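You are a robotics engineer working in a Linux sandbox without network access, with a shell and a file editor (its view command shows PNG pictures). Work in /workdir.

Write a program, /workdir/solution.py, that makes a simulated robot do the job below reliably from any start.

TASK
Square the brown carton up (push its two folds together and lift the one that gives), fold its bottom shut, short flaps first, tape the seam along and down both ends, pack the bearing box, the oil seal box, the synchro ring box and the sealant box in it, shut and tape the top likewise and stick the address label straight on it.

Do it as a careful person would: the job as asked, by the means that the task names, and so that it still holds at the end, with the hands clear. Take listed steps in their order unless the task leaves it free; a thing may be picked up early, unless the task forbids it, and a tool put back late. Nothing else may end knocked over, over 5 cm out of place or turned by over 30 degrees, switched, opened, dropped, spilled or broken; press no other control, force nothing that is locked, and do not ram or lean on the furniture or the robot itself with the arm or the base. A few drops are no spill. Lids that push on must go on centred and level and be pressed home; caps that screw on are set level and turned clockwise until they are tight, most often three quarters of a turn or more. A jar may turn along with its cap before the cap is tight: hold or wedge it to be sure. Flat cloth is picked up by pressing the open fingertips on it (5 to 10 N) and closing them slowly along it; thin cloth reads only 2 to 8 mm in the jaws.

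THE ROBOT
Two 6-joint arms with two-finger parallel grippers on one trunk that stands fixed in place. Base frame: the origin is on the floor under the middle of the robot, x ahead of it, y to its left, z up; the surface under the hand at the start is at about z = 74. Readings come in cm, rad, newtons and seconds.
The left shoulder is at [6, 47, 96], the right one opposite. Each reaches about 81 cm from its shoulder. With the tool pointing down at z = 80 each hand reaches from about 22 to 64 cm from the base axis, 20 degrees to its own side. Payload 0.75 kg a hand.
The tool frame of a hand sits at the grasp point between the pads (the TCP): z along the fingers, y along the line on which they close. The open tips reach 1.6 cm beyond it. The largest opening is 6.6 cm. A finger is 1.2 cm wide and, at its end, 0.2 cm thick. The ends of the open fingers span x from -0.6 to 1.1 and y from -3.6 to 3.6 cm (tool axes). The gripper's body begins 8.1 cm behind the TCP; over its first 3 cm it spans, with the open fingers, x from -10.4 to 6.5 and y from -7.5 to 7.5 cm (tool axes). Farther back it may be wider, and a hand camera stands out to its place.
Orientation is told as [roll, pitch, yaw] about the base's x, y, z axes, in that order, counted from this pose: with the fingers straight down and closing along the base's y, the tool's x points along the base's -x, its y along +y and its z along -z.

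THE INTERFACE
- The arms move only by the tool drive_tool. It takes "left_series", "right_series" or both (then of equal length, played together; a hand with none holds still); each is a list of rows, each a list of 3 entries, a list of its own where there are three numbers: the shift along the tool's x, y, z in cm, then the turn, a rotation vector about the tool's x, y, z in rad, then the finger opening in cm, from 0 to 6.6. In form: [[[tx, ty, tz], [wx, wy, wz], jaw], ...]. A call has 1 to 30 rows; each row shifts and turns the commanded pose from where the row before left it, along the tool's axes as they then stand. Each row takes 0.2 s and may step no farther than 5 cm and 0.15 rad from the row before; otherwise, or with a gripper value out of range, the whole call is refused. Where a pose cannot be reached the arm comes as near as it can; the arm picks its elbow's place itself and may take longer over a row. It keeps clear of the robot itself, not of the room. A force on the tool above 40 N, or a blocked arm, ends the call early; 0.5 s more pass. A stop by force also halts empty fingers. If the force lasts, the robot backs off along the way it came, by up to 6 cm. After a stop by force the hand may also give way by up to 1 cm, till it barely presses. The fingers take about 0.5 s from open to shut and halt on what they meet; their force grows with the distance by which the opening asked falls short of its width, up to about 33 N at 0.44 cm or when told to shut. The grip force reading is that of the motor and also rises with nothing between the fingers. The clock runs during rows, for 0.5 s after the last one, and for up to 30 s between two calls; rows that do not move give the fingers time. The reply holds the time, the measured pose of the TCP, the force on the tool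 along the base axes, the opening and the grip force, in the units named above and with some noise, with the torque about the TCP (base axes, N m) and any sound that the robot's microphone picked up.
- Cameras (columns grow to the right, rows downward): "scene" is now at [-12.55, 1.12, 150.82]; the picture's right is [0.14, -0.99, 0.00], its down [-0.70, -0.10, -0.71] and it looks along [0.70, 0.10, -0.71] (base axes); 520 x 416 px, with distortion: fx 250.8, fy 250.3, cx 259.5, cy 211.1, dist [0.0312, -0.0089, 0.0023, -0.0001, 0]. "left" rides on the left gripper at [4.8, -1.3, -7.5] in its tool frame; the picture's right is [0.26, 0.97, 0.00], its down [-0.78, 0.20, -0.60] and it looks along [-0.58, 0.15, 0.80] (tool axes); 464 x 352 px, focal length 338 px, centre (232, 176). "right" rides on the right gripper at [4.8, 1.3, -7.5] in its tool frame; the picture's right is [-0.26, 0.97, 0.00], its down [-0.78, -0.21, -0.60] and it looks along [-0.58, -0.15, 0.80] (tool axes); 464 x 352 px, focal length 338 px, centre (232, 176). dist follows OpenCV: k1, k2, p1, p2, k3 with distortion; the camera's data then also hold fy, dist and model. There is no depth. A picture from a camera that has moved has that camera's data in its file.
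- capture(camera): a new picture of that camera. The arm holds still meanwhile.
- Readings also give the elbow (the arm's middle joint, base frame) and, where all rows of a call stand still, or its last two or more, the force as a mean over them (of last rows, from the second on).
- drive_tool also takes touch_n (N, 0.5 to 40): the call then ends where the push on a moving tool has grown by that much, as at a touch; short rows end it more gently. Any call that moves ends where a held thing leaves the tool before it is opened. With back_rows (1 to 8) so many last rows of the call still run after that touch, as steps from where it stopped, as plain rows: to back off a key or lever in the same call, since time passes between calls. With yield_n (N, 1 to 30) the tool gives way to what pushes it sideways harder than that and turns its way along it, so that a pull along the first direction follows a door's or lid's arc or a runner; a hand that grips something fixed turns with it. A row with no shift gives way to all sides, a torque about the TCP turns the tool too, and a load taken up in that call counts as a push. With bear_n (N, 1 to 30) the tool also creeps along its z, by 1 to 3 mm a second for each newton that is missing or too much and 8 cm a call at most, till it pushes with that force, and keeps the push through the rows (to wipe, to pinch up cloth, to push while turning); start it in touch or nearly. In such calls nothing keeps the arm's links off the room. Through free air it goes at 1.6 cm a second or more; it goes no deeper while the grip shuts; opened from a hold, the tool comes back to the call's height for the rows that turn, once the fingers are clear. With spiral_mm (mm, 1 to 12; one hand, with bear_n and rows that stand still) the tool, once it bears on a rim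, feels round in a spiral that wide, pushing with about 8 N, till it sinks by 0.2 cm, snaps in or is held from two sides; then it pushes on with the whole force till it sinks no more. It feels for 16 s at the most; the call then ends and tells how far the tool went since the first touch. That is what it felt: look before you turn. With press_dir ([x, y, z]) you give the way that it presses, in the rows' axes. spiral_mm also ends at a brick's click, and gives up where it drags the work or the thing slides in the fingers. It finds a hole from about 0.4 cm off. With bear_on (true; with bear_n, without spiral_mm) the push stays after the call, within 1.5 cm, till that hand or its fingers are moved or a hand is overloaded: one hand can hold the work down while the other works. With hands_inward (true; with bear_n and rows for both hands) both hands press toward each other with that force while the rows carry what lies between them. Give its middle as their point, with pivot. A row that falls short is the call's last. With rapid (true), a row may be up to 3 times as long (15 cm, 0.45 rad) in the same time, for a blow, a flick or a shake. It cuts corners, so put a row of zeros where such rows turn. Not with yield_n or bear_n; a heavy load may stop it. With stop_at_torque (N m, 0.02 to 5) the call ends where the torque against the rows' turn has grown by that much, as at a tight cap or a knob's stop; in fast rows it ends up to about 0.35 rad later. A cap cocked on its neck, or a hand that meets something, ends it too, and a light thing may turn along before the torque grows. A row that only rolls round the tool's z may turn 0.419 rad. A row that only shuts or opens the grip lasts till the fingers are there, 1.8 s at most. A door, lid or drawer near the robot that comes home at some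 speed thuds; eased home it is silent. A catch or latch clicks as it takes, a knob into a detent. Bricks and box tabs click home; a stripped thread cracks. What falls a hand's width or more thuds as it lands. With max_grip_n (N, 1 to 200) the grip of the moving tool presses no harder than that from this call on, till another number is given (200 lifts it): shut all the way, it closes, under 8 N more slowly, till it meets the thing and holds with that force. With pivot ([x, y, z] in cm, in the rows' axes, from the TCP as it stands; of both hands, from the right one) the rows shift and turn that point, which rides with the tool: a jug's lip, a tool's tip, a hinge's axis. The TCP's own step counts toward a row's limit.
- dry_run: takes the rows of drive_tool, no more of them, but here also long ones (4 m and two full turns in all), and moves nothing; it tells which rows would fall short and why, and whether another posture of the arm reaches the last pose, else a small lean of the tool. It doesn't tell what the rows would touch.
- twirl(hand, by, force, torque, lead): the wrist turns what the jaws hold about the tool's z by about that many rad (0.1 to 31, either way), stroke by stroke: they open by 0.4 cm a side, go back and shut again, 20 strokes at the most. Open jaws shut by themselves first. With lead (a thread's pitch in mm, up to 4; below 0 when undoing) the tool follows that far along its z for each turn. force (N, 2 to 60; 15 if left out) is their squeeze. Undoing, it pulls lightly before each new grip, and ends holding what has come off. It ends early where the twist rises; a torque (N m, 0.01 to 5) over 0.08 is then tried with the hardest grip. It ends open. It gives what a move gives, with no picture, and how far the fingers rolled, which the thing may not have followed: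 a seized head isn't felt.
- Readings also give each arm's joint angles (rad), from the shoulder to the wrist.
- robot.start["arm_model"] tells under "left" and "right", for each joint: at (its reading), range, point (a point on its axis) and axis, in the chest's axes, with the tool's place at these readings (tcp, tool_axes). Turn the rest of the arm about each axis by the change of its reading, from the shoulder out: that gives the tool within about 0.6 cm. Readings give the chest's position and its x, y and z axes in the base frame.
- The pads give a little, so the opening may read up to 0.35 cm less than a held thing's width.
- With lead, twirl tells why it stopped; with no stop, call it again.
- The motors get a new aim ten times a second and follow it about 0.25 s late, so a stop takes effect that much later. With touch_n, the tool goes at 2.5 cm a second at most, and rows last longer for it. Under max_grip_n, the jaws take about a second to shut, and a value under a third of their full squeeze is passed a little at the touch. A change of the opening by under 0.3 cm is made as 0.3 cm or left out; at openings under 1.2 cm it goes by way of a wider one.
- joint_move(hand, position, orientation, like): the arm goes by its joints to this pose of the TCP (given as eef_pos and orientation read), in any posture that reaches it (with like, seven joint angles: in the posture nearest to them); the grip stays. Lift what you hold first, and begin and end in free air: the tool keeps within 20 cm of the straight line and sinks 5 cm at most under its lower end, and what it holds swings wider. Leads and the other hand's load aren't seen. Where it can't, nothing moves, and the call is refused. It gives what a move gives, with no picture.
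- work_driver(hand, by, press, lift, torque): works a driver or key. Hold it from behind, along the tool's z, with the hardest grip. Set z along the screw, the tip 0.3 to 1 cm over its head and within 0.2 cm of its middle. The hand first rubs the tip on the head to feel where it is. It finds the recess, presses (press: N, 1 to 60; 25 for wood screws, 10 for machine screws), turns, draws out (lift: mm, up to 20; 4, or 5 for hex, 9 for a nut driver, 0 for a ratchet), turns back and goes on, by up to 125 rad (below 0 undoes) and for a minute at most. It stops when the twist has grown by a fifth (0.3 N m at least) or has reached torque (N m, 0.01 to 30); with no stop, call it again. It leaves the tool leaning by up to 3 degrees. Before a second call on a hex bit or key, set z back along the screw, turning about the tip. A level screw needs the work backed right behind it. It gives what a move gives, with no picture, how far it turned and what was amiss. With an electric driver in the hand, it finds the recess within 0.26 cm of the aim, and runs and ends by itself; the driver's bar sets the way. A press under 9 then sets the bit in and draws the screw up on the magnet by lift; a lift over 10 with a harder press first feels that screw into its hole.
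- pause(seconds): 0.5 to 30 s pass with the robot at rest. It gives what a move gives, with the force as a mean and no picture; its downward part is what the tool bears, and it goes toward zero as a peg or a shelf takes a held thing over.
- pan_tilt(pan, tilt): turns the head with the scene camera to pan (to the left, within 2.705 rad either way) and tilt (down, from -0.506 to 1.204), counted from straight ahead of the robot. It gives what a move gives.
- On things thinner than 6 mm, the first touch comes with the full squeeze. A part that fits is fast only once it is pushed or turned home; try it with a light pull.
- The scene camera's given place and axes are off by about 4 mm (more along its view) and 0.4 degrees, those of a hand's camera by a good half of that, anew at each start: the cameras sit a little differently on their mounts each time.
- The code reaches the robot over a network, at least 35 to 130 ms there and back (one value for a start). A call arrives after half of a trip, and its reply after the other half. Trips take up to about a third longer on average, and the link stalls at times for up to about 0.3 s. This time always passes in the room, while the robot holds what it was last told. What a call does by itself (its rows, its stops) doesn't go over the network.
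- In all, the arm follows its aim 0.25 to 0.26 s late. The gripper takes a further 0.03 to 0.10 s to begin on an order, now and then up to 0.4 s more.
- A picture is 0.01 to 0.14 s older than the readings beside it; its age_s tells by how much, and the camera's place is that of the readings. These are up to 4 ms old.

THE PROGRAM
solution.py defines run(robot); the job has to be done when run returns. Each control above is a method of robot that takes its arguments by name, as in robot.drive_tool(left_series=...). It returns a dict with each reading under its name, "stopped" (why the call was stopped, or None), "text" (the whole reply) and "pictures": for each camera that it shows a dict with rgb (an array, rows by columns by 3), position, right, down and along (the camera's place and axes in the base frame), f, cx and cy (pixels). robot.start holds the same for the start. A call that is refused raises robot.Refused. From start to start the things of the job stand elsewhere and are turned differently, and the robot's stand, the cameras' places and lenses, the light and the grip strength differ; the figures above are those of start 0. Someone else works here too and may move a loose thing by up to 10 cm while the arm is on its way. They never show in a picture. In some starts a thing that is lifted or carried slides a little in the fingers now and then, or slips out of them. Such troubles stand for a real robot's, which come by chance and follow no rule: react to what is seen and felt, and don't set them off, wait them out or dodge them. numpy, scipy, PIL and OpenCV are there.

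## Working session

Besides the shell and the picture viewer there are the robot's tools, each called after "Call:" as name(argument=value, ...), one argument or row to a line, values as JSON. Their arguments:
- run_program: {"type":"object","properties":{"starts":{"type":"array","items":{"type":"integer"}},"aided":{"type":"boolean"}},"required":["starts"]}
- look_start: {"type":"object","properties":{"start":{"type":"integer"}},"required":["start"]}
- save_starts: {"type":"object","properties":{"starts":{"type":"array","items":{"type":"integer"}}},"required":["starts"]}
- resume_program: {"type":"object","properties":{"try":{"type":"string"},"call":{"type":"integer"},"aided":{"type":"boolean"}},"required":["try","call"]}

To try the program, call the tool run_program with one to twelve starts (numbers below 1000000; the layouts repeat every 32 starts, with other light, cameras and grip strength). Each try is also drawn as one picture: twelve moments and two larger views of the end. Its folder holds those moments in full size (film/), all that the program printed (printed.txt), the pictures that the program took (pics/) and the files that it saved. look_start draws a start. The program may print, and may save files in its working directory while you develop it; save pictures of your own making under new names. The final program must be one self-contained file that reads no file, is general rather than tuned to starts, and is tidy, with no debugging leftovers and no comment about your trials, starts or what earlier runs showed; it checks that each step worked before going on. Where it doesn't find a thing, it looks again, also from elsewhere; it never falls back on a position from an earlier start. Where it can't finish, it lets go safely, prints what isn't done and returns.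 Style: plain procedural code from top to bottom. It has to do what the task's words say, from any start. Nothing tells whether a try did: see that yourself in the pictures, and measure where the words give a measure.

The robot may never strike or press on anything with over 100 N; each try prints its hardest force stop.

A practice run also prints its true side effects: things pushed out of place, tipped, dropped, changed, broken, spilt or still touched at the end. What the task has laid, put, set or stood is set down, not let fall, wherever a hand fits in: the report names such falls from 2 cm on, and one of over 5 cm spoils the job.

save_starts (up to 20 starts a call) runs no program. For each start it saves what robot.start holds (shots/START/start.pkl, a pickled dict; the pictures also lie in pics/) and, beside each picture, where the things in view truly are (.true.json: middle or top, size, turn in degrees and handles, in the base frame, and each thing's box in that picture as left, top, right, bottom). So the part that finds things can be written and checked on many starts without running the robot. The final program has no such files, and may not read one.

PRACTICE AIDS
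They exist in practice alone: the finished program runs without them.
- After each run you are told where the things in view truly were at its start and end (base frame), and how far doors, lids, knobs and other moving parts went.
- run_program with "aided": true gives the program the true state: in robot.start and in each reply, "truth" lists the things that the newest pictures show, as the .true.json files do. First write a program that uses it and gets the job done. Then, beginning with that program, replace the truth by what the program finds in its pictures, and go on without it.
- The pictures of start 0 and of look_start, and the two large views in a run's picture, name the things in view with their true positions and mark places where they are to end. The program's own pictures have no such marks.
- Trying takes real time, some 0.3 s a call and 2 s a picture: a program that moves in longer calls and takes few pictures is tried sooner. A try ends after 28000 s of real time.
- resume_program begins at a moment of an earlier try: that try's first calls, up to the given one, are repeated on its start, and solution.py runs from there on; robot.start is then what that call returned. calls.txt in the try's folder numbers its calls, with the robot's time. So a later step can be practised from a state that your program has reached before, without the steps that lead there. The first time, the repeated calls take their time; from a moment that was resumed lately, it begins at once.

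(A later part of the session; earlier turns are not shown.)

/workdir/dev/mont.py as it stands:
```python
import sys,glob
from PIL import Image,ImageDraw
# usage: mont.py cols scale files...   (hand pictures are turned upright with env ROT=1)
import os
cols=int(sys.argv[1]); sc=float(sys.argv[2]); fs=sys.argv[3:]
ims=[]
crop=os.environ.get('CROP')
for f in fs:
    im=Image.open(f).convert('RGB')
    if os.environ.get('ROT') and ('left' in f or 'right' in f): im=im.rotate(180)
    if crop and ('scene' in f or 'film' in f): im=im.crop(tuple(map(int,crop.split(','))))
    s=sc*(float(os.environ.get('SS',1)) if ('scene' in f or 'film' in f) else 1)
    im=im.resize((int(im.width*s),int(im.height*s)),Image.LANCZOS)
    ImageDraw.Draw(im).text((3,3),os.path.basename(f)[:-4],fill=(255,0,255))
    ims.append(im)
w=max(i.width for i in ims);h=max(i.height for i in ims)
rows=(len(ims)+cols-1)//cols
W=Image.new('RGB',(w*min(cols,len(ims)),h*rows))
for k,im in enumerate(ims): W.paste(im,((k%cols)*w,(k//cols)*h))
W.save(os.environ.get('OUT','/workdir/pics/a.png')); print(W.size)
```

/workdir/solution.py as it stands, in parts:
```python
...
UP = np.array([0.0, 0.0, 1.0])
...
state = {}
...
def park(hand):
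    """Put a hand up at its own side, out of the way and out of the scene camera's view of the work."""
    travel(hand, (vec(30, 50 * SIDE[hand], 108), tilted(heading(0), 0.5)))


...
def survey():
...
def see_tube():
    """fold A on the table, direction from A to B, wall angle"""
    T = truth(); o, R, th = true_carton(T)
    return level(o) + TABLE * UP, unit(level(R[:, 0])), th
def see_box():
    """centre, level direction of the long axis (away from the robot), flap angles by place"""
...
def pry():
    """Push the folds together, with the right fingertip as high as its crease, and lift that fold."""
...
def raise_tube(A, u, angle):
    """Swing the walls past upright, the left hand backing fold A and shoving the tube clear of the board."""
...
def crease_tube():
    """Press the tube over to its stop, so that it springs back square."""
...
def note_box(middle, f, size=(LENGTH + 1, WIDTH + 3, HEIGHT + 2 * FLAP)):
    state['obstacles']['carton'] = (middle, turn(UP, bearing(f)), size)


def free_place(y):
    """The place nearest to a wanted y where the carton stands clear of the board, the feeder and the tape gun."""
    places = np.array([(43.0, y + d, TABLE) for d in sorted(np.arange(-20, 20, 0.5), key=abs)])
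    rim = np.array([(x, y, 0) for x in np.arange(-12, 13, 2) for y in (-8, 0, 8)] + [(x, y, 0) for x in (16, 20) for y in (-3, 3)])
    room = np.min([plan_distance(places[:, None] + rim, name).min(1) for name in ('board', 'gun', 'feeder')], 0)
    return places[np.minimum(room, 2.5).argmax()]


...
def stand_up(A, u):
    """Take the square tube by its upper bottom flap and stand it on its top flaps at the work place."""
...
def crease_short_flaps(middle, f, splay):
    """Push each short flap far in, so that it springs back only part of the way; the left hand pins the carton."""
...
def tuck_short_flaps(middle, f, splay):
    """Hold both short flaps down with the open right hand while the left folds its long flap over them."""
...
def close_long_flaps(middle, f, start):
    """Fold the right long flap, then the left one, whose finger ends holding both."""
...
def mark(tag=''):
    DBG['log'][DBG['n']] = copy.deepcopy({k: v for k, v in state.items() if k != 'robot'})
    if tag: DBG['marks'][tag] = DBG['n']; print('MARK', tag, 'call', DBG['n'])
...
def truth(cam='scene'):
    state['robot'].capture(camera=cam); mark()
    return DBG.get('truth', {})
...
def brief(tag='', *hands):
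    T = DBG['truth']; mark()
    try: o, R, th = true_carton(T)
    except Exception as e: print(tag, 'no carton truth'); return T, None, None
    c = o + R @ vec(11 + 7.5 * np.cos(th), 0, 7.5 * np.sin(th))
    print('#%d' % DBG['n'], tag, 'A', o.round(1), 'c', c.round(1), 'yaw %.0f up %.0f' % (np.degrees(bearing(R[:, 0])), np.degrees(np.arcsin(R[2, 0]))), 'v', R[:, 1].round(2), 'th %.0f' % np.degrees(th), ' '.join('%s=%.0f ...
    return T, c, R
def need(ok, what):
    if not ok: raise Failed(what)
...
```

```bash
cd /workdir; cat src/e_tape.py src/f_pack.py src/g_label.py src/z_dbg.py; cat /tmp/m1.py; cat dev/mk.sh
```

```text
# ---------------------------------------------------------------- taping
# The gun's frame has its origin in the roller, x from the handle toward the roller and z along the roller.
# state['grip'] is the right hand's pose in that frame.

GRIP_ON_HANDLE = (vec(-18.4, 3.3, -0.7), POINTING_DOWN)
ROLLER_RADIUS, GUN_HALF_WIDTH = 1.2, 2.9


def with_gun(roller, G, *jaw):
    return (roller + G @ state['grip'][0], G @ state['grip'][1]) + jaw


def gun_tipped(degrees, lift=0.0):
    """The hand's pose with the gun tipped up on its roller end by so much, and drawn in from its place meanwhile."""
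    roller, G = state['gun']
    angle, share = np.radians(degrees), min(1.0, degrees / 48)
    H = turn(UP, -share * bearing(G[:, 0])) @ G @ turn((0, 1, 0), angle) @ turn((1, 0, 0), angle)
    roller = roller + share * vec(50 - roller[0], -0.5 * (45 + roller[1]), 0)
    rest = 1.3 * np.sqrt(1 - H[2, 2] ** 2) - GUN_HALF_WIDTH + lift
    return with_gun(roller + rest * UP + GUN_HALF_WIDTH * H[:, 2], H)


def gun_over(middle, f, along, up, lean=10, aside=0.0):
    """The hand's pose with the roller so far along and over the seam, and the gun leaning toward the robot."""
    angle = np.radians(lean)
    x, y = f * np.sin(angle) - UP * np.cos(angle), f * np.cos(angle) + UP * np.sin(angle)
    roller = middle + along * f + (HEIGHT / 2 + CARD + up) * UP + aside * np.cross(UP, f)
    return with_gun(roller, np.stack([x, y, np.cross(x, y)], 1))


def take_gun(middle, f):
    state['grip'] = GRIP_ON_HANDLE
    move(4, left=shifted('left', -1.4 * UP))
    travel('right', gun_tipped(0, 11) + (5.5,))
    steer('right', [gun_tipped(0, lift) for lift in (5, 4, 1.5, 0)])
    set_jaw('right', 0)
    steer('right', [gun_tipped(degrees) for degrees in (12, 24, 36, 48)])
    steer('right', [gun_tipped(62, 4), gun_over(middle, f, 9, 0, 10, -24), gun_over(middle, f, 14.5, -2, 10, -14)], 12)
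    state['grip'] = see_gun_in_hand()


def put_gun_back(middle, f):
    move(10, right=[gun_over(middle, f, -12, 2, 30, -18), gun_over(middle, f, 2, 1, 20, -28), gun_tipped(48, 5)])
    state['grip'] = GRIP_ON_HANDLE
    correct('right')
    steer('right', [gun_tipped(48, 2)] + [gun_tipped(degrees, 0.3) for degrees in (48, 36, 24, 12, 0)])
    set_jaw('right', 5.5)
    move(right=shifted('right', 12 * UP))


def lay_tape(middle, f):
    """Roll tape up the far wall, along the seam and down the near wall, while the left hand holds the carton."""
    st = lambda tag: tape_st(tag, middle + 5.4 * UP, f)
    loose = gap('right')

    def roll(*places, pressing=()):
        for place in places:
            steer('right', [gun_over(middle, f, *place)], 5, pressing)
            watch_gun()

    def roll_on_wall(end, heights, lean, wanted):
        # Pressing the roller on a wall twists the handle, which prises the fingers apart: the gap is the gauge.
        along = 12.4
        for _ in range(9):
            roll((end * along, heights[0], lean), pressing=[f])
            if gap('right') - loose > wanted - 0.04:
                break
            along -= 0.6
        st('wall %.1f' % along)
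        for up in heights[1:]:
            along -= np.clip(5 * (wanted - (gap('right') - loose)), -0.4, 0.5)
            roll((end * along, up, lean), pressing=[f]); st('on %.1f' % along)
        return end * along

    roll((15, -4, 10, -6), (14.5, -5), (13.5, -5)); st('beside')
    along = roll_on_wall(1, (-5, -4, -3, -2, -1, -0.2), 10, 0.13)
    roll((along + 0.6, 0.7, 11), pressing=[f]); st('edge')
    state['trim']['right'][2] -= 1.5
    roll((9.5, 0.5, 14), (8.3, 0.3, 16)); st('over')
    roll((7, 0.2, 18), (5.5, 0.2, 20), (3.5, 0.2, 22), (1, 0.2, 22)); st('top')
    n = np.cross(UP, f)
    beside = lambda up: tip_at(middle - 3 * f + 5.8 * n + (HEIGHT / 2 + CARD + up) * UP, tilted(-n, 1.2))
    move(6, left=[shifted('left', 7 * UP), beside(7), beside(1)])
    state['trim']['left'][2] = 0
    move(4, left=beside(-1.8)); rep('', 'left')
    roll((-1.5, 0.2, 22), (-4, 0.2, 22), (-6.5, 0.2, 22), (-9, 0.2, 22), (-11, 0.3, 22), (-12.5, 0.4, 22)); st('top')
    roll((-14.5, 1, 26), (-15.5, -0.5, 34)); st('past')
    roll((-15, -2, 43), (-13.5, -2, 50)); st('lean')
    along = roll_on_wall(-1, (-2, -3, -4), 52, 0.2)
    roll((along - 0.2, -4.3, 43), (along - 0.4, -4.5, 34), (along - 0.6, -4.5, 27), pressing=[f]); st('cut')
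    roll((-15, -4.5, 30), (-16.5, -4, 32, -4), (-16.5, -2, 35, -12)); st('away'); truth()


# ---------------------------------------------------------------- packing

# For each box: its size, where it goes along the carton, and how high what it lies on is
PACKING = {'bearing box': ((5.2, 5.2, 2.2), -6.3, 0.0), 'oil seal box': ((5.5, 5.5, 2.0), 0.0, 0.0),
           'synchro ring box': ((5.6, 5.6, 3.0), 6.5, 0.0), 'sealant box': ((11.5, 3.4, 2.8), -3.0, 2.2)}
BOARD = 0.9
GRIP_DEPTH = 1.2


def splay_long_flaps(middle, f):
    """Bend both long flaps outward, so that a hand passes between them."""
    def both(degrees, press):
        return {hand: on_long_flap(hand, middle, f, degrees, press, -2, 2.0) for hand in HANDS}

    for hand in HANDS:
        travel(hand, both(0, -5)[hand])
        steer(hand, [both(0, press)[hand] for press in (-3, -1.5)])
    for degrees, press in ((0, 1.5), (-15, 1.5), (-30, 1.5), (-45, 1.5), (-45, -5)):
        move(6, **both(degrees, press)); brief('splay', *HANDS)


def gripping(top, yaw, tilt, off=0.0):
    """The pose that holds a box, given by the middle of its top; the box stands out by off on the camera's side."""
    return tip_at(top - off * heading(yaw) - GRIP_DEPTH * UP, tilted(heading(yaw), tilt, np.pi))


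def ease(hand, pose):
    """How comfortably a hand gets down to a pose; below 0 it doesn't."""
    p, R = pose[:2]
    return min(slack(hand, p, R), slack(hand, p + 7 * UP, R), 0.1 * clearance(hand, joints_for(hand, p + 3 * UP, R))[0], 0.25)


def grip_yaws(name, yaw):
    size = PACKING[name][0]
    return yaw + np.arange(0, 2 * np.pi, np.pi / 2 if size[0] == size[1] else np.pi)


def relay_spot():
    """A free place on the table that both hands reach."""
    spots = np.array([(x, y, TABLE) for x in np.arange(32, 46.0) for y in np.arange(-22, 14.0)])
    room = [0.3 * (57 - np.hypot(*(spots - SHOULDER['right'])[:, :2].T)), 0.2 * (66 - np.hypot(*(spots - SHOULDER['left'])[:, :2].T))]
    for name, margin in (('board', 6), ('carton', 8)):
        room.append(plan_distance(spots, name) - margin)
    return spots[np.min(room, 0).argmax()]


def pick(hand, name, top, yaw, tilt, off):
    """Take a box from above."""
    p, R = gripping(top, yaw, tilt, off)
    travel(hand, (p + 7 * UP, R, OPEN))
    steer(hand, [(p + z * UP, R) for z in (4, 2.5, 2.2, 2.0, 0.7, 0)], 6); rep('around', hand)
    set_jaw(hand, 0); rep('picked', hand)
    move(**{hand: shifted(hand, 7 * UP)})


def set_down(hand, name, pose, above):
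    p, R = pose
    travel(hand, (p + above * UP, R))
    steer(hand, [(p + z * UP, R) for z in (above - 1, 3, 1.2, 0.3, -0.2)]); rep('down', hand)
    set_jaw(hand, min(OPEN, PACKING[name][0][1] + 1.5))
    move(**{hand: (p + above * UP, R)})


def relay(name, top, yaw):
    """Bring a box within the right hand's reach."""
    spot = relay_spot() + PACKING[name][0][2] * UP
    ways = [(min(ease('left', gripping(top, a, tilt)), ease('left', gripping(spot, b, tilt))) - 0.1 * abs(tilt), a, b, tilt)
            for tilt in (0, 0.15, -0.15, 0.3, -0.3, 0.45, -0.45) for a in grip_yaws(name, yaw) for b in np.arange(0, 6.2, np.pi / 4)]
    score, at_pick, at_spot, tilt = max(ways); print('relay', spot, max(ways))
    pick('left', name, top, at_pick, tilt, 0.0)
    set_down('left', name, gripping(spot, at_spot, tilt), 7)
    park('left')


def pack(name):
    size, along, rest = PACKING[name]
    off, lean = (1.2, 0.12) if abs(along) > 5 else (0.0, 0.0)
    for attempt in range(2):
        top, yaw = see_small_box(name)
        score, yaw, tilt = max((ease('right', gripping(top, a, t, off)) - 0.2 * abs(t - lean), a, t)
                               for t in lean + vec(0, -0.12, 0.12) for a in grip_yaws(name, yaw))
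        print(name, top, 'right ease %.2f' % score)
        if score > 0.03 or attempt:
            break
        relay(name, top, yaw)
    pick('right', name, top, yaw, tilt, off)
    middle, f, _ = see_box()
    place = level(middle) + along * f + (TABLE + 2 * CARD + rest + size[2]) * UP
    set_down('right', name, gripping(place, bearing(f if along > 0 else -f), lean, off), TABLE + 21 - place[2] + GRIP_DEPTH + 1)
    brief('packed'); print(DBG['truth'].get(name))


# ---------------------------------------------------------------- the label

LABEL_LENGTH, LABEL_WIDTH, LABEL_PINCH = 11.4, 7.6, 1.2


def label_axes(f, pitch, skew, roll):
    """Tool axes that hold the label by its near end, askew for reach, with the label pitched down along f."""
    return turn(np.cross(UP, f), pitch) @ turn(UP, skew) @ tilted(f, 1.25, roll)


def comfort(hand, poses, flip):
    """The least slack over poses, counting a straight wrist as a limit."""
    return min(min(slack(hand, *pose[:2], flip), abs(joints_for(hand, *pose[:2], flip)[4]) - 0.15) for pose in poses)


def stick_label(middle, f):
    edge, along = state['label']
    top = middle + (HEIGHT / 2 + CARD) * UP
    free = LABEL_LENGTH - LABEL_PINCH
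    near = top + (LABEL_PINCH - LABEL_LENGTH / 2) * f
    fetch = lambda *grip: [tip_at(edge + inward * along + up * UP, label_axes(along, 0, *grip))
                           for inward, up in ((-5, 0), (-1, 0), (LABEL_PINCH, 0), (-3, 0.5), (-9, 3), (-10, 9))]
    lay = lambda *grip: [tip_at(near + free * (1 - np.cos(a)) * f + (0.4 + free * np.sin(a)) * UP, label_axes(f, 0.25, *grip))
                         for a in (0.95, 0.75, 0.6, 0.45, 0.3, 0.15, 0.0)]
    ways = [(min(comfort(h, fetch(-SIDE[h] * skew, roll), a), comfort(h, lay(-SIDE[h] * skew, roll), b), 0.25) - 0.1 * skew
             + 0.03 * (roll * SIDE[h] < 0) + 0.02 * (a == b), h, (-SIDE[h] * skew, roll), a, b)
            for h in HANDS for skew in (0.2, 0.5, 0.8) for roll in (np.pi / 2, -np.pi / 2) for a in (False, True) for b in (False, True)]
    score, hand, grip, fetch_flip, lay_flip = max(ways); print('label', max(ways))
    helper = other(hand)
    lab = lambda tag: print(tag, tip(hand).round(1), force(hand).round(), force(helper).round(), [v for k, v in truth().get('address label', {}).items() if k in ('centre', 'yaw', 'tilt')])
    poses = fetch(*grip)
    travel(hand, poses[0] + (3.0,), fetch_flip)
    steer(hand, poses[:3])
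    set_jaw(hand, 0); lab('pinched')
    move(5, **{hand: poses[3:]}); lab('off')
    poses = lay(*grip)
    travel(hand, (poses[0][0] + 4 * UP, poses[0][1]), lay_flip)
    steer(hand, poses[:2]); lab('over')
    steer(hand, poses[2:], 4); lab('down')
    n = np.cross(UP, f)
    R = tilted(unit(n - f), 0.6) if helper == 'right' else tilted(unit(-n - 0.2 * f), 1.1)
    press = lambda s, up: tip_at(top + s * f + up * UP, R, 0.0)
    travel(helper, press(0, 7))
    steer(helper, [press(0, 4), press(0, 2)])
    move(4, **{helper: press(0, -1.8)}); lab('held')
    set_jaw(hand, 1.5)
    back = unit(level(poses[0][1][:, 2]))
    for d in (1.5, 3, 4.5, 6):
        move(3, **{hand: (poses[-1][0] - d * back + 0.1 * d * UP, poses[0][1])}); lab('out %.1f' % d)
    truth(hand)
    move(**{hand: shifted(hand, 6 * UP - 3 * back)}); lab('up'); park(hand)
    move(**{helper: press(0, 7)})
    R = tilted(f, 0.0)
    travel('right', tip_at(top + 6 * UP, R, 5.5))
    for s in (4.8, 1.6, -1.6, -4.8):
        steer('right', [tip_at(top + s * f + 2.5 * UP, R)])
        move(6, right=[tip_at(top + s * f + z * UP, R) for z in (-1.5, 3)])
    park('right'); lab('done')


# ================= development aids
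import pickle, copy, glob, os, sys
np.set_printoptions(precision=2, suppress=True, linewidth=190)
Rot = Rotation
DBG = {'n': 0, 'log': {}, 'calls': [], 'marks': {}}
FROM = ()
class Proxy:
    def __init__(s, r): s.r = r; s.start = r.start; s.Refused = r.Refused
    def __getattr__(s, name):
        f = getattr(s.r, name)
        def g(**k):
            try: out = f(**k)
            except s.Refused as e:
                DBG['n'] += 1; print('REFUSED', name, str(e)[:200]); raise
            DBG['n'] += 1
            if out.get('stopped'): print('#%d STOP' % DBG['n'], name, out['stopped'][:110])
            if 'out of reach' in out['text']: print('#%d OUT OF REACH' % DBG['n'], [l[:150] for l in out['text'].split('\n') if 'out of reach' in l])
            snd = [l[:100] for l in out['text'].split('\n') if 'sound' in l]
            if snd: print('#%d' % DBG['n'], snd)
            DBG['calls'].append((DBG['n'], name, copy.deepcopy(state.get('aim')), {a: b for a, b in k.items() if 'series' not in a}, {a: b for a, b in out.items() if a != 'pictures'}))
            if 'truth' in out: DBG['truth'] = {t['name'].replace('brown carton ', ''): t for t in out['truth']}
            return out
        return g
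def mark(tag=''):
    DBG['log'][DBG['n']] = copy.deepcopy({k: v for k, v in state.items() if k != 'robot'})
    if tag: DBG['marks'][tag] = DBG['n']; print('MARK', tag, 'call', DBG['n'])
def force(h):
    r = state['reply']; return np.array(r.get(h + '_mean force', r[h + '_contact_force']), float)
def rep(tag, *hands):
    mark()
    for h in hands or HANDS:
        p, R = measured(h); a, Ra = state['goal'][h]
        print('#%d %s %s tip' % (DBG['n'], tag, h[0]), tip(h).round(1), 'miss', (p - a).round(1), np.degrees(rotvec(R @ Ra.T)).round(0), 'trim', state['trim'][h][:3].round(1), 'F', force(h).round(0), 'gap', gap(h), 'q', joints(h).round(1))
def truth(cam='scene'):
    state['robot'].capture(camera=cam); mark()
    return DBG.get('truth', {})
def true_carton(T):
    th = None
    for k in ('left wall', 'right wall'):
        if k in T: th = np.radians(T[k]['now'])
    if 'back wall' in T: th = np.radians(180 - T['back wall']['now'])
    if th is None: th = np.pi / 2
    X, Y, Z = np.eye(3); e = vec(np.cos(th), 0, np.sin(th)); ne = vec(-np.sin(th), 0, np.cos(th))
    mid = {'front': (11 * X - .175 * Z, -X, 5.05), 'right': (22 * X + 7.5 * e - .175 * ne, -e, 4.68), 'back': (11 * X + 15 * e + .175 * Z, X, 5.05), 'left': (7.5 * e + .175 * ne, e, 4.68)}
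    m, w = [], []
    for n, (c, ax, d) in mid.items():
        for end, sg in (('bottom', -1), ('top', 1)):
            t = T.get('%s %s flap' % (n, end))
            if t: m += [c + sg * d * Y, c + sg * d * Y - sg * 6 * ax]; w += [vec(*t['pivot']), vec(*t['pivot']) + 6 * vec(*t['axis'])]
        t = T.get(n + ' wall')
        if t: m += [c, c - 6 * Y]; w += [vec(*t['centre']), vec(*t['centre']) + 6 * vec(*t['axis'])]
    if not m:
        t = T['inside']; a = np.radians(t['yaw']); R = turn(UP, a)
        return vec(t['top'][0], t['top'][1], 74.35) + R @ vec(-11, 4.5, 0), R, np.radians(2)
    m, w = np.array(m), np.array(w)
    R = Rot.align_vectors(w - w.mean(0), m - m.mean(0))[0].as_matrix()
    o = w.mean(0) - R @ m.mean(0)
    return o, R, th
def brief(tag='', *hands):
    T = DBG['truth']; mark()
    try: o, R, th = true_carton(T)
    except Exception as e: print(tag, 'no carton truth'); return T, None, None
    c = o + R @ vec(11 + 7.5 * np.cos(th), 0, 7.5 * np.sin(th))
    print('#%d' % DBG['n'], tag, 'A', o.round(1), 'c', c.round(1), 'yaw %.0f up %.0f' % (np.degrees(bearing(R[:, 0])), np.degrees(np.arcsin(R[2, 0]))), 'v', R[:, 1].round(2), 'th %.0f' % np.degrees(th), ' '.join('%s=%.0f' % (k.replace(' bottom flap','B').replace(' top flap','T'), t['now']) for k, t in sorted(T.items()) if 'flap' in k and abs(t['now']) > 1.5), *['%s %s' % (h[0], tip(h).round(1)) for h in hands])
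    return T, c, R
def need(ok, what):
    if not ok: raise Failed(what)
def run(robot):
    begin(Proxy(robot))
    if 'truth' in robot.start: DBG['truth'] = {t['name'].replace('brown carton ', ''): t for t in robot.start['truth']}
    if FROM:
        d = glob.glob('/workdir/runs/%03d_*' % FROM[0])[0]
        old = pickle.load(open(d + '/log.pkl', 'rb'))
        state.update(old['log'][FROM[1]]); DBG['n'] = FROM[1]
        DBG['log'] = {k: v for k, v in old['log'].items() if k <= FROM[1]}
        if 'left_eef_pos' in robot.start: state['reply'] = robot.start
    try: main(state['robot'])
    except Failed as e: print('FAILED', e)
    finally:
        mark(); pickle.dump(DBG, open('log.pkl', 'wb'))
FROM=(75,107)
def seal(z):
    c,f,fl=see_box(); note_box(level(c)+(74+(c[2]-68.5)/2)*UP,f,(23,17,c[2]-68.5)); need(fl['left']>1.38,'close')
    take_gun(c,f); mark('hover')
    lay_tape(c,f); mark('taped')
    move(left=shifted('left',10*UP))
    put_gun_back(c,f); mark('back')
    c,f,fl=see_box(); need(fl['left']>1.5,'tape')
    return c,f
def main(robot):
    c,f=seal(0)
    tip_on_end(c,f); mark('on end')
    T,c,R=brief(); need(abs(R[2,1])<.2,'tip')
    f=-unit(level(R[:,1]))
    set_upright(c,f,free_place(-21)); brief('upright'); mark('upright')
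    c,f,fl=see_box(); need(c[2]<80,'upright'); note_box(c+3.5*UP,f,(23,17,18.5))
    splay_long_flaps(c,f); mark('splayed'); park('left'); park('right')
    c,f,fl=see_box(); note_box(c+3.5*UP,f,(23,21,18.5))
    for name in PACKING: pack(name); mark(name)
    c,f,fl=see_box()
    slide(c,f,np.degrees(fl['right']),free_place(-11)-vec(.5,0,0),0.05)
    c,f,fl=see_box(); note_box(c+3.5*UP,f,(23,21,18.5)); brief('seated')
    sp=np.degrees(fl['left']); need(np.isfinite(sp),'left flap')
    crease_short_flaps(c,f,sp); c,f,fl=see_box(); brief('creased')
    tuck_short_flaps(c,f,sp); c,f,fl=see_box(); brief('tucked'); need(fl['left']>.5,'tuck')
    close_long_flaps(c,f,np.degrees(fl['right'])); brief('held','left')
    c,f=seal(1); park('left'); park('right'); c,f,fl=see_box(); stick_label(c,f)
#!/bin/bash
# mk.sh < body  -> solution.py from src/*.py (or $PARTS)
cd /workdir; { cat ${PARTS:-src/*.py}; cat; } > solution.py; python3 -m py_compile solution.py && rm -rf __pycache__
```

```bash
cd /workdir; P=runs/081_start15/pics; python3 dev/mont.py 2 1.2 $P/227_right.png $P/224_scene.png $P/283_scene.png $P/265_left.png
```

```text
(1248, 998)
```

View /workdir/pics/a.png

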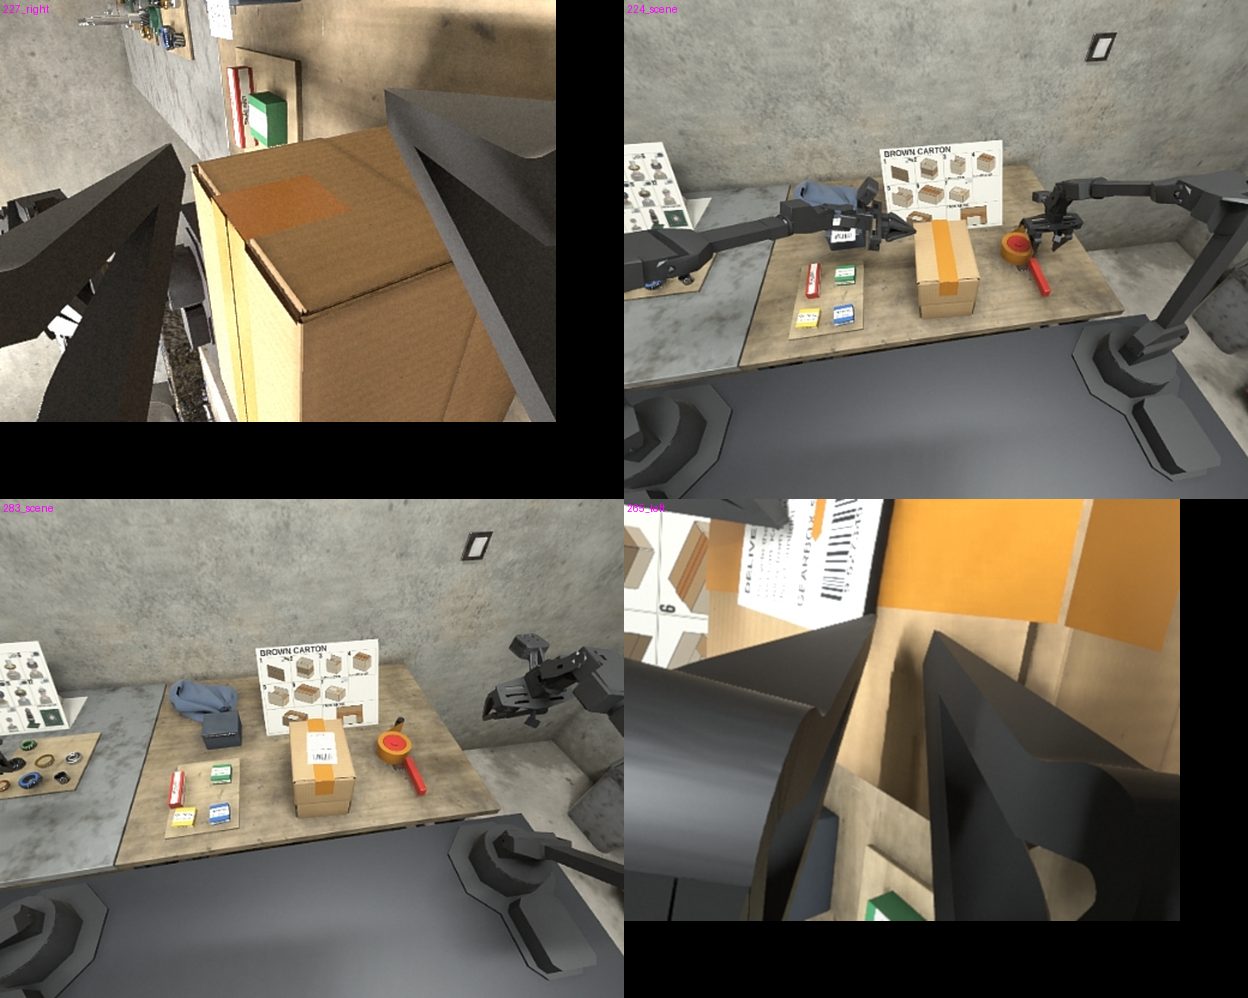

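```bash
cd /workdir
cat > /tmp/m3.py <<'E'
def main(robot):
    park('left'); park('right'); survey()
    tube=pry(); raise_tube(*tube); crease_tube(); mark('square')
    park('right'); A,u,th=see_tube(); need(th>1.3,'square')
    state['place']=free_place(-11)
    stand_up(A,u); mark('stood')
    c,f,fl=see_box(); note_box(c+0*UP,f,(23,17,25.5)); brief('stood')
    crease_short_flaps(c,f,0); c,f,fl=see_box(); brief('creased')
    tuck_short_flaps(c,f,0); c,f,fl=see_box(); brief('tucked'); need(fl['left']>.5,'tuck')
    close_long_flaps(c,f,np.degrees(fl['right'])); brief('held','left'); truth()
E
dev/mk.sh < /tmp/m3.py; grep -n "def main" -A14 runs/075_start15/solution.py 2>/dev/null | head -30; ls runs/075_start15
```

```text
734:def main(robot):
735-    c,f,fl=see_box(); brief('tucked'); need(fl['left']>.5,'tuck')
736-    close_long_flaps(c,f,0); brief('held','left'); mark('held')
737-    c,f,fl=see_box(); note_box(c-3.5*UP,f,(23,17,18.5)); need(fl['left']>1.38,'close')
738-    take_gun(c,f); mark('hover')
739-    lay_tape(c,f); mark('taped')
740-    move(left=shifted('left',10*UP))
741-    put_gun_back(c,f); mark('back'); print(truth().get('red tape gun'))
calls.txt
film
film.png
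log.pkl
pics
printed.txt
solution.py
```

Call:
run_program(
  starts=[0,3,12,20],
  aided=true,
)

```text
start 0: the program ran to its end; ended at 8 s after 8 calls; force stops 0; side effects: none; picture: runs/082_start0/film.png
truly, at the start (base frame, cm): bearing box middle [50.3, 20.5, 76.0], turned 23.0 degrees; brown carton inside top [40.3, -7.1, 81.8], turned -66.0 degrees; oil seal box middle [41.1, 17.6, 75.9], turned 14.0 degrees; synchro ring box middle [45.7, 33.7, 76.4], turned 16.0 degrees; sealant box middle [36.8, 30.1, 76.3], turned 111.0 degrees; address label middle [64.8, 17.3, 81.5], turned -101.0 degrees; order board middle [43.0, 26.9, 74.4], turned 19.0 degrees; brown carton left bottom flap middle [35.2, -5.6, 74.8], turned to 0.0 degrees (shut 90.0, open 0.0); brown carton front bottom flap middle [36.3, -8.9, 74.2], turned to 0.0 degrees (shut 90.0, open 0.0); brown carton left wall middle [42.9, -2.0, 74.8], turned to 2.0 degrees (shut 90.0, open 0.0); brown carton back bottom flap middle [42.5, -22.6, 75.1], turned to 0.0 degrees (shut 90.0, open 0.0); label feeder middle [67.3, 16.8, 77.7], turned -101.0 degrees; brown carton left top flap middle [50.6, 1.5, 74.8], turned to 0.0 degrees (shut 90.0, open 0.0); brown carton front top flap middle [52.5, -1.6, 74.2], turned to 0.0 degrees (shut 90.0, open 0.0); brown carton back wall middle [50.6, -18.9, 75.1], turned to 178.0 degrees (shut 90.0, open 0.0); brown carton back top flap middle [58.6, -15.2, 75.1], turned to 0.0 degrees (shut 90.0, open 0.0)
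truly, at the end (base frame, cm): bearing box middle [50.3, 20.5, 76.0], turned 23.0 degrees; brown carton inside top [40.3, -7.1, 81.8], turned -66.0 degrees; oil seal box middle [41.1, 17.6, 75.9], turned 14.0 degrees; synchro ring box middle [45.7, 33.7, 76.4], turned 16.0 degrees; sealant box middle [36.8, 30.1, 76.3], turned 111.0 degrees; address label middle [64.8, 17.3, 81.5], turned -101.0 degrees; red tape gun middle [50.2, -44.9, 76.9], turned -4.0 degrees; order board middle [43.0, 26.9, 74.4], turned 19.0 degrees; brown carton back bottom flap middle [42.5, -22.6, 75.1], turned to 0.0 degrees (shut 90.0, open 0.0)
truly, parts that move: brown carton left bottom flap turns from 90 (shut) to 0 (open) degrees: 0 at the start, 0 to 0 on the way, 0 at the end; brown carton front bottom flap turns from 90 (shut) to 0 (open) degrees: 0 at the start, 0 to 0 on the way, 0 at the end; brown carton left wall turns from 90 (shut) to 0 (open) degrees: 2 at the start, 2 to 2 on the way, 2 at the end; brown carton back bottom flap turns from 90 (shut) to 0 (open) degrees: 0 at the start, 0 to 0 on the way, 0 at the end; brown carton left top flap turns from 90 (shut) to 0 (open) degrees: 0 at the start, 0 to 0 on the way, 0 at the end; brown carton front top flap turns from 90 (shut) to 0 (open) degrees: 0 at the start, 0 to 0 on the way, 0 at the end; brown carton back wall turns from 90 (shut) to 0 (open) degrees: 178 at the start, 178 to 178 on the way, 178 at the end; brown carton back top flap turns from 90 (shut) to 0 (open) degrees: 0 at the start, 0 to 0 on the way, 0 at the end
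solution.py:995: UserWarning: Optimal rotation is not uniquely or poorly defined for the given sets of vectors.
  R = Rot.align_vectors(w - w.mean(0), m - m.mean(0))[0].as_matrix()
FAILED the left arm does not reach [45. -7. 82.]

start 3: the program crashed; ended at 8 s after 7 calls; force stops 0; side effects: none; picture: runs/082_start3/film.png
truly, at the start (base frame, cm): brown carton middle [37.2, -10.2, 74.2], turned -68.0 degrees; bearing box middle [52.1, 23.1, 76.0], turned 70.0 degrees; brown carton inside top [33.1, -11.9, 81.8], turned -68.0 degrees; oil seal box middle [48.0, 14.4, 75.9], turned 61.0 degrees; synchro ring box middle [39.3, 28.7, 76.4], turned 63.0 degrees; sealant box middle [35.9, 19.7, 76.3], turned 158.0 degrees; address label middle [64.0, 16.6, 81.5], turned -85.0 degrees; order board middle [42.4, 22.1, 74.4], turned 66.0 degrees; brown carton left bottom flap middle [28.0, -10.2, 74.8], turned to 0.0 degrees (shut 90.0, open 0.0); brown carton left wall middle [35.8, -7.0, 74.8], turned to 2.0 degrees (shut 90.0, open 0.0); brown carton front bottom flap middle [29.0, -13.6, 74.2], turned to 0.0 degrees (shut 90.0, open 0.0); brown carton left top flap middle [43.7, -3.7, 74.8], turned to 0.0 degrees (shut 90.0, open 0.0); brown carton front top flap middle [45.4, -6.8, 74.2], turned to 0.0 degrees (shut 90.0, open 0.0); brown carton back bottom flap middle [34.7, -27.5, 75.1], turned to 0.0 degrees (shut 90.0, open 0.0); brown carton back wall middle [42.9, -24.1, 75.1], turned to 178.0 degrees (shut 90.0, open 0.0); brown carton back top flap middle [51.1, -20.7, 75.1], turned to 0.0 degrees (shut 90.0, open 0.0)
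truly, at the end (base frame, cm): brown carton middle [37.2, -10.2, 74.2], turned -68.0 degrees; bearing box middle [52.1, 23.1, 76.0], turned 70.0 degrees; brown carton inside top [33.1, -11.9, 81.8], turned -68.0 degrees; oil seal box middle [48.0, 14.4, 75.9], turned 61.0 degrees; synchro ring box middle [39.3, 28.7, 76.4], turned 63.0 degrees; sealant box middle [35.9, 19.7, 76.3], turned 158.0 degrees; address label middle [64.0, 16.6, 81.5], turned -85.0 degrees; red tape gun middle [43.4, -49.4, 76.9], turned -4.0 degrees; brown carton back bottom flap middle [34.7, -27.5, 75.1], turned to 0.0 degrees (shut 90.0, open 0.0); needle bearing middle [54.0, 61.0, 76.2], turned -13.0 degrees; brown carton back wall middle [42.9, -24.1, 75.1], turned to 178.0 degrees (shut 90.0, open 0.0); blue-ringed gear middle [54.0, 69.5, 76.2], turned -2.0 degrees
truly, parts that move: brown carton left bottom flap turns from 90 (shut) to 0 (open) degrees: 0 at the start, 0 to 0 on the way, 0 at the end; brown carton left wall turns from 90 (shut) to 0 (open) degrees: 2 at the start, 2 to 2 on the way, 2 at the end; brown carton front bottom flap turns from 90 (shut) to 0 (open) degrees: 0 at the start, 0 to 0 on the way, 0 at the end; brown carton left top flap turns from 90 (shut) to 0 (open) degrees: 0 at the start, 0 to 0 on the way, 0 at the end; brown carton front top flap turns from 90 (shut) to 0 (open) degrees: 0 at the start, 0 to 0 on the way, 0 at the end; brown carton back bottom flap turns from 90 (shut) to 0 (open) degrees: 0 at the start, 0 to 0 on the way, 0 at the end; brown carton back wall turns from 90 (shut) to 0 (open) degrees: 178 at the start, 178 to 178 on the way, 178 at the end; brown carton back top flap turns from 90 (shut) to 0 (open) degrees: 0 at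 the start, 0 to 0 on the way, 0 at the end
Traceback (most recent call last):
  File "solution.py", line 1016, in run
    try: main(state['robot'])
         ~~~~^^^^^^^^^^^^^^^^
  File "solution.py", line 1021, in main
    park('left'); park('right'); survey()
                                 ~~~~~~^^
  File "solution.py", line 377, in survey
    t = T[name]; size = vec(*t['size']); c = vec(*t['centre'])
        ~^^^^^^
KeyError: 'order board'

start 12: the program crashed; ended at 8 s after 7 calls; force stops 0; side effects: none; picture: runs/082_start12/film.png
truly, at the start (base frame, cm): bearing box middle [32.1, 9.9, 76.0], turned -84.0 degrees; brown carton inside top [43.3, -14.3, 81.8], turned -98.0 degrees; oil seal box middle [32.1, 19.5, 75.9], turned -93.0 degrees; synchro ring box middle [46.1, 10.3, 76.4], turned -91.0 degrees; sealant box middle [45.3, 19.9, 76.3], turned 4.0 degrees; address label middle [61.7, 11.3, 81.5], turned -91.0 degrees; brown carton back bottom flap middle [36.8, -28.6, 75.1], turned to 0.0 degrees (shut 90.0, open 0.0); brown carton front bottom flap middle [38.9, -13.7, 74.2], turned to 0.0 degrees (shut 90.0, open 0.0); brown carton left bottom flap middle [39.8, -10.3, 74.8], turned to 0.0 degrees (shut 90.0, open 0.0); brown carton back wall middle [45.6, -29.8, 75.1], turned to 178.0 degrees (shut 90.0, open 0.0); brown carton left wall middle [48.2, -11.5, 74.8], turned to 2.0 degrees (shut 90.0, open 0.0); brown carton back top flap middle [54.4, -31.1, 75.1], turned to 0.0 degrees (shut 90.0, open 0.0); brown carton front top flap middle [56.5, -16.2, 74.2], turned to 0.0 degrees (shut 90.0, open 0.0); brown carton left top flap middle [56.6, -12.7, 74.8], turned to 0.0 degrees (shut 90.0, open 0.0); order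 board middle [40.5, 14.9, 74.4], turned -88.0 degrees; red tape gun middle [44.4, -49.7, 76.9], turned -9.0 degrees
truly, at the end (base frame, cm): bearing box middle [32.1, 9.9, 76.0], turned -84.0 degrees; brown carton inside top [43.3, -14.3, 81.8], turned -98.0 degrees; oil seal box middle [32.1, 19.5, 75.9], turned -93.0 degrees; synchro ring box middle [46.1, 10.3, 76.4], turned -91.0 degrees; sealant box middle [45.3, 19.9, 76.3], turned 4.0 degrees; address label middle [61.7, 11.3, 81.5], turned -91.0 degrees; red tape gun middle [44.4, -49.7, 76.9], turned -9.0 degrees; needle bearing middle [54.0, 56.0, 76.2], turned -13.0 degrees; brown carton back bottom flap middle [36.8, -28.6, 75.1], turned to 0.0 degrees (shut 90.0, open 0.0); brown carton back wall middle [45.6, -29.8, 75.1], turned to 178.0 degrees (shut 90.0, open 0.0); blue-ringed gear middle [54.0, 64.5, 76.2], turned -2.0 degrees
truly, parts that move: brown carton back bottom flap turns from 90 (shut) to 0 (open) degrees: 0 at the start, 0 to 0 on the way, 0 at the end; brown carton front bottom flap turns from 90 (shut) to 0 (open) degrees: 0 at the start, 0 to 0 on the way, 0 at the end; brown carton left bottom flap turns from 90 (shut) to 0 (open) degrees: 0 at the start, 0 to 0 on the way, 0 at the end; brown carton back wall turns from 90 (shut) to 0 (open) degrees: 178 at the start, 178 to 178 on the way, 178 at the end; brown carton left wall turns from 90 (shut) to 0 (open) degrees: 2 at the start, 2 to 2 on the way, 2 at the end; brown carton back top flap turns from 90 (shut) to 0 (open) degrees: 0 at the start, 0 to 0 on the way, 0 at the end; brown carton front top flap turns from 90 (shut) to 0 (open) degrees: 0 at the start, 0 to 0 on the way, 0 at the end; brown carton left top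 flap turns from 90 (shut) to 0 (open) degrees: 0 at the start, 0 to 0 on the way, 0 at the end
Traceback (most recent call last):
  File "solution.py", line 1016, in run
    try: main(state['robot'])
         ~~~~^^^^^^^^^^^^^^^^
  File "solution.py", line 1021, in main
    park('left'); park('right'); survey()
                                 ~~~~~~^^
  File "solution.py", line 377, in survey
    t = T[name]; size = vec(*t['size']); c = vec(*t['centre'])
        ~^^^^^^
KeyError: 'order board'

start 20: the program crashed; ended at 8 s after 7 calls; force stops 0; side effects: none; picture: runs/082_start20/film.png
truly, at the start (base frame, cm): brown carton middle [41.9, -12.1, 74.2], turned -113.0 degrees; bearing box middle [32.0, 12.1, 76.0], turned -87.0 degrees; brown carton inside top [37.8, -10.3, 81.8], turned -113.0 degrees; oil seal box middle [32.6, 21.6, 75.9], turned -96.0 degrees; synchro ring box middle [46.0, 11.8, 76.4], turned -94.0 degrees; sealant box middle [45.8, 21.4, 76.3], turned 1.0 degrees; address label middle [61.2, 11.9, 81.5], turned -83.0 degrees; order board middle [40.7, 16.7, 74.4], turned -91.0 degrees; brown carton front bottom flap middle [33.7, -8.6, 74.2], turned to 0.0 degrees (shut 90.0, open 0.0); brown carton left bottom flap middle [35.5, -5.5, 74.8], turned to 0.0 degrees (shut 90.0, open 0.0); brown carton left wall middle [43.3, -8.8, 74.8], turned to 2.0 degrees (shut 90.0, open 0.0); brown carton back bottom flap middle [28.0, -22.5, 75.1], turned to 0.0 degrees (shut 90.0, open 0.0); brown carton back wall middle [36.2, -25.9, 75.1], turned to 178.0 degrees (shut 90.0, open 0.0); brown carton left top flap middle [51.1, -12.1, 74.8], turned to 0.0 degrees (shut 90.0, open 0.0); brown carton front top flap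 middle [50.1, -15.5, 74.2], turned to 0.0 degrees (shut 90.0, open 0.0); brown carton back top flap middle [44.4, -29.3, 75.1], turned to 0.0 degrees (shut 90.0, open 0.0)
truly, at the end (base frame, cm): bearing box middle [32.0, 12.1, 76.0], turned -87.0 degrees; brown carton inside top [37.8, -10.3, 81.8], turned -113.0 degrees; oil seal box middle [32.6, 21.6, 75.9], turned -96.0 degrees; synchro ring box middle [46.0, 11.8, 76.4], turned -94.0 degrees; sealant box middle [45.8, 21.4, 76.3], turned 1.0 degrees; address label middle [61.2, 11.9, 81.5], turned -83.0 degrees; red tape gun middle [44.1, -46.5, 76.9], turned -6.0 degrees; needle bearing middle [54.0, 61.0, 76.2], turned -13.0 degrees; brown carton back wall middle [36.2, -25.9, 75.1], turned to 178.0 degrees (shut 90.0, open 0.0); brown carton back top flap middle [44.4, -29.3, 75.1], turned to 0.0 degrees (shut 90.0, open 0.0); brown carton back bottom flap middle [28.0, -22.5, 75.1], turned to 0.0 degrees (shut 90.0, open 0.0); blue-ringed gear middle [54.0, 69.5, 76.2], turned -2.0 degrees
truly, parts that move: brown carton front bottom flap turns from 90 (shut) to 0 (open) degrees: 0 at the start, 0 to 0 on the way, 0 at the end; brown carton left bottom flap turns from 90 (shut) to 0 (open) degrees: 0 at the start, 0 to 0 on the way, 0 at the end; brown carton left wall turns from 90 (shut) to 0 (open) degrees: 2 at the start, 2 to 2 on the way, 2 at the end; brown carton back bottom flap turns from 90 (shut) to 0 (open) degrees: 0 at the start, 0 to 0 on the way, 0 at the end; brown carton back wall turns from 90 (shut) to 0 (open) degrees: 178 at the start, 178 to 178 on the way, 178 at the end; brown carton left top flap turns from 90 (shut) to 0 (open) degrees: 0 at the start, 0 to 0 on the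 way, 0 at the end; brown carton front top flap turns from 90 (shut) to 0 (open) degrees: 0 at the start, 0 to 0 on the way, 0 at the end; brown carton back top flap turns from 90 (shut) to 0 (open) degrees: 0 at the start, 0 to 0 on the way, 0 at the end
Traceback (most recent call last):
  File "solution.py", line 1016, in run
    try: main(state['robot'])
         ~~~~^^^^^^^^^^^^^^^^
  File "solution.py", line 1021, in main
    park('left'); park('right'); survey()
                                 ~~~~~~^^
  File "solution.py", line 377, in survey
    t = T[name]; size = vec(*t['size']); c = vec(*t['centre'])
        ~^^^^^^
KeyError: 'order board'
```

```bash
cd /workdir; for d in runs/082_*; do ls -l --time-style=full-iso $d $d/pics | awk '{print $7,$9}' | grep -v '^ *$' | tr '\n' ' '; echo; done; python3 dev/mont.py 4 0.75 shots/{0,1,2,3,5,6,9,12,17,20,23,28}/pics/*_scene.png; ls shots/0/pics; cat dev/cam.py; cat shots/0/pics/000_scene.json
```

```text
00:00:00.000000000 calls.txt 15:19:44.188943383 film 00:00:00.000000000 film.png 15:19:35.908625948 log.pkl 15:19:35.886544951 pics 15:19:35.900943097 printed.txt 15:19:19.298737823 solution.py 00:00:00.000000000 000_left.json 00:00:00.000000000 000_left.png 00:00:00.000000000 000_right.json 00:00:00.000000000 000_right.png 00:00:00.000000000 000_scene.json 00:00:00.000000000 000_scene.png 00:00:00.000000000 004_scene.json 00:00:00.000000000 004_scene.png 00:00:00.000000000 006_scene.json 00:00:00.000000000 006_scene.png 00:00:00.000000000 008_scene.json 00:00:00.000000000 008_scene.png 
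00:00:00.000000000 calls.txt 15:19:42.952943340 film 00:00:00.000000000 film.png 15:19:35.248943075 log.pkl 15:19:33.911694079 pics 15:19:35.260943075 printed.txt 15:19:19.245185953 solution.py 00:00:00.000000000 000_left.json 00:00:00.000000000 000_left.png 00:00:00.000000000 000_right.json 00:00:00.000000000 000_right.png 00:00:00.000000000 000_scene.json 00:00:00.000000000 000_scene.png 00:00:00.000000000 005_scene.json 00:00:00.000000000 005_scene.png 00:00:00.000000000 007_scene.json 00:00:00.000000000 007_scene.png 
00:00:00.000000000 calls.txt 15:19:43.428943357 film 00:00:00.000000000 film.png 15:19:35.220724738 log.pkl 15:19:33.977580164 pics 15:19:35.220724738 printed.txt 15:19:18.460218860 solution.py 00:00:00.000000000 000_left.json 00:00:00.000000000 000_left.png 00:00:00.000000000 000_right.json 00:00:00.000000000 000_right.png 00:00:00.000000000 000_scene.json 00:00:00.000000000 000_scene.png 00:00:00.000000000 005_scene.json 00:00:00.000000000 005_scene.png 00:00:00.000000000 007_scene.json 00:00:00.000000000 007_scene.png 
00:00:00.000000000 calls.txt 15:19:43.016943343 film 00:00:00.000000000 film.png 15:19:35.236174498 log.pkl 15:19:33.974971051 pics 15:19:35.236174498 printed.txt 15:19:20.535999232 solution.py 00:00:00.000000000 000_left.json 00:00:00.000000000 000_left.png 00:00:00.000000000 000_right.json 00:00:00.000000000 000_right.png 00:00:00.000000000 000_scene.json 00:00:00.000000000 000_scene.png 00:00:00.000000000 005_scene.json 00:00:00.000000000 005_scene.png 00:00:00.000000000 007_scene.json 00:00:00.000000000 007_scene.png 
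(1560, 936)
000_left.json
000_left.png
000_left.true.json
000_right.json
000_right.png
000_right.true.json
000_scene.json
000_scene.png
000_scene.true.json


def project(pic, points):
    d = np.asarray(points, float) - pic['position']
    z = np.maximum(d @ pic['along'], 1e-3)
    x, y = d @ pic['right'] / z, d @ pic['down'] / z
    if 'dist' in pic:
        k1, k2, p1, p2, k3 = pic['dist']
        r2 = np.minimum(x * x + y * y, 3.0)
        s = 1 + r2 * (k1 + r2 * (k2 + r2 * k3))
        x, y = x * s + 2 * p1 * x * y + p2 * (r2 + 2 * x * x), y * s + p1 * (r2 + 2 * y * y) + 2 * p2 * x * y
    return np.stack([pic['cx'] + pic['f'] * x, pic['cy'] + pic.get('fy', pic['f']) * y], -1)


def plan_view(pic, z, box, step):
    xs, ys = np.arange(box[0], box[1], step), np.arange(box[2], box[3], step)
    grid = np.stack(np.broadcast_arrays(xs[:, None], ys[None, :], z), -1)
    uv = project(pic, grid).astype(np.float32)
    return cv2.remap(pic['rgb'], uv[..., 0], uv[..., 1], cv2.INTER_LINEAR), grid
{"position": [-12.55, 1.12, 150.82], "right": [0.1357, -0.9907, 0.0], "down": [-0.6997, -0.0959, -0.708], "along": [0.7014, 0.0961, -0.7062], "f": 250.8, "cx": 259.5, "cy": 211.1, "fy": 250.3, "dist": [0.0312, -0.0089, 0.0023, -0.0001, 0], "model": "radial", "age_s": 0.046}
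```

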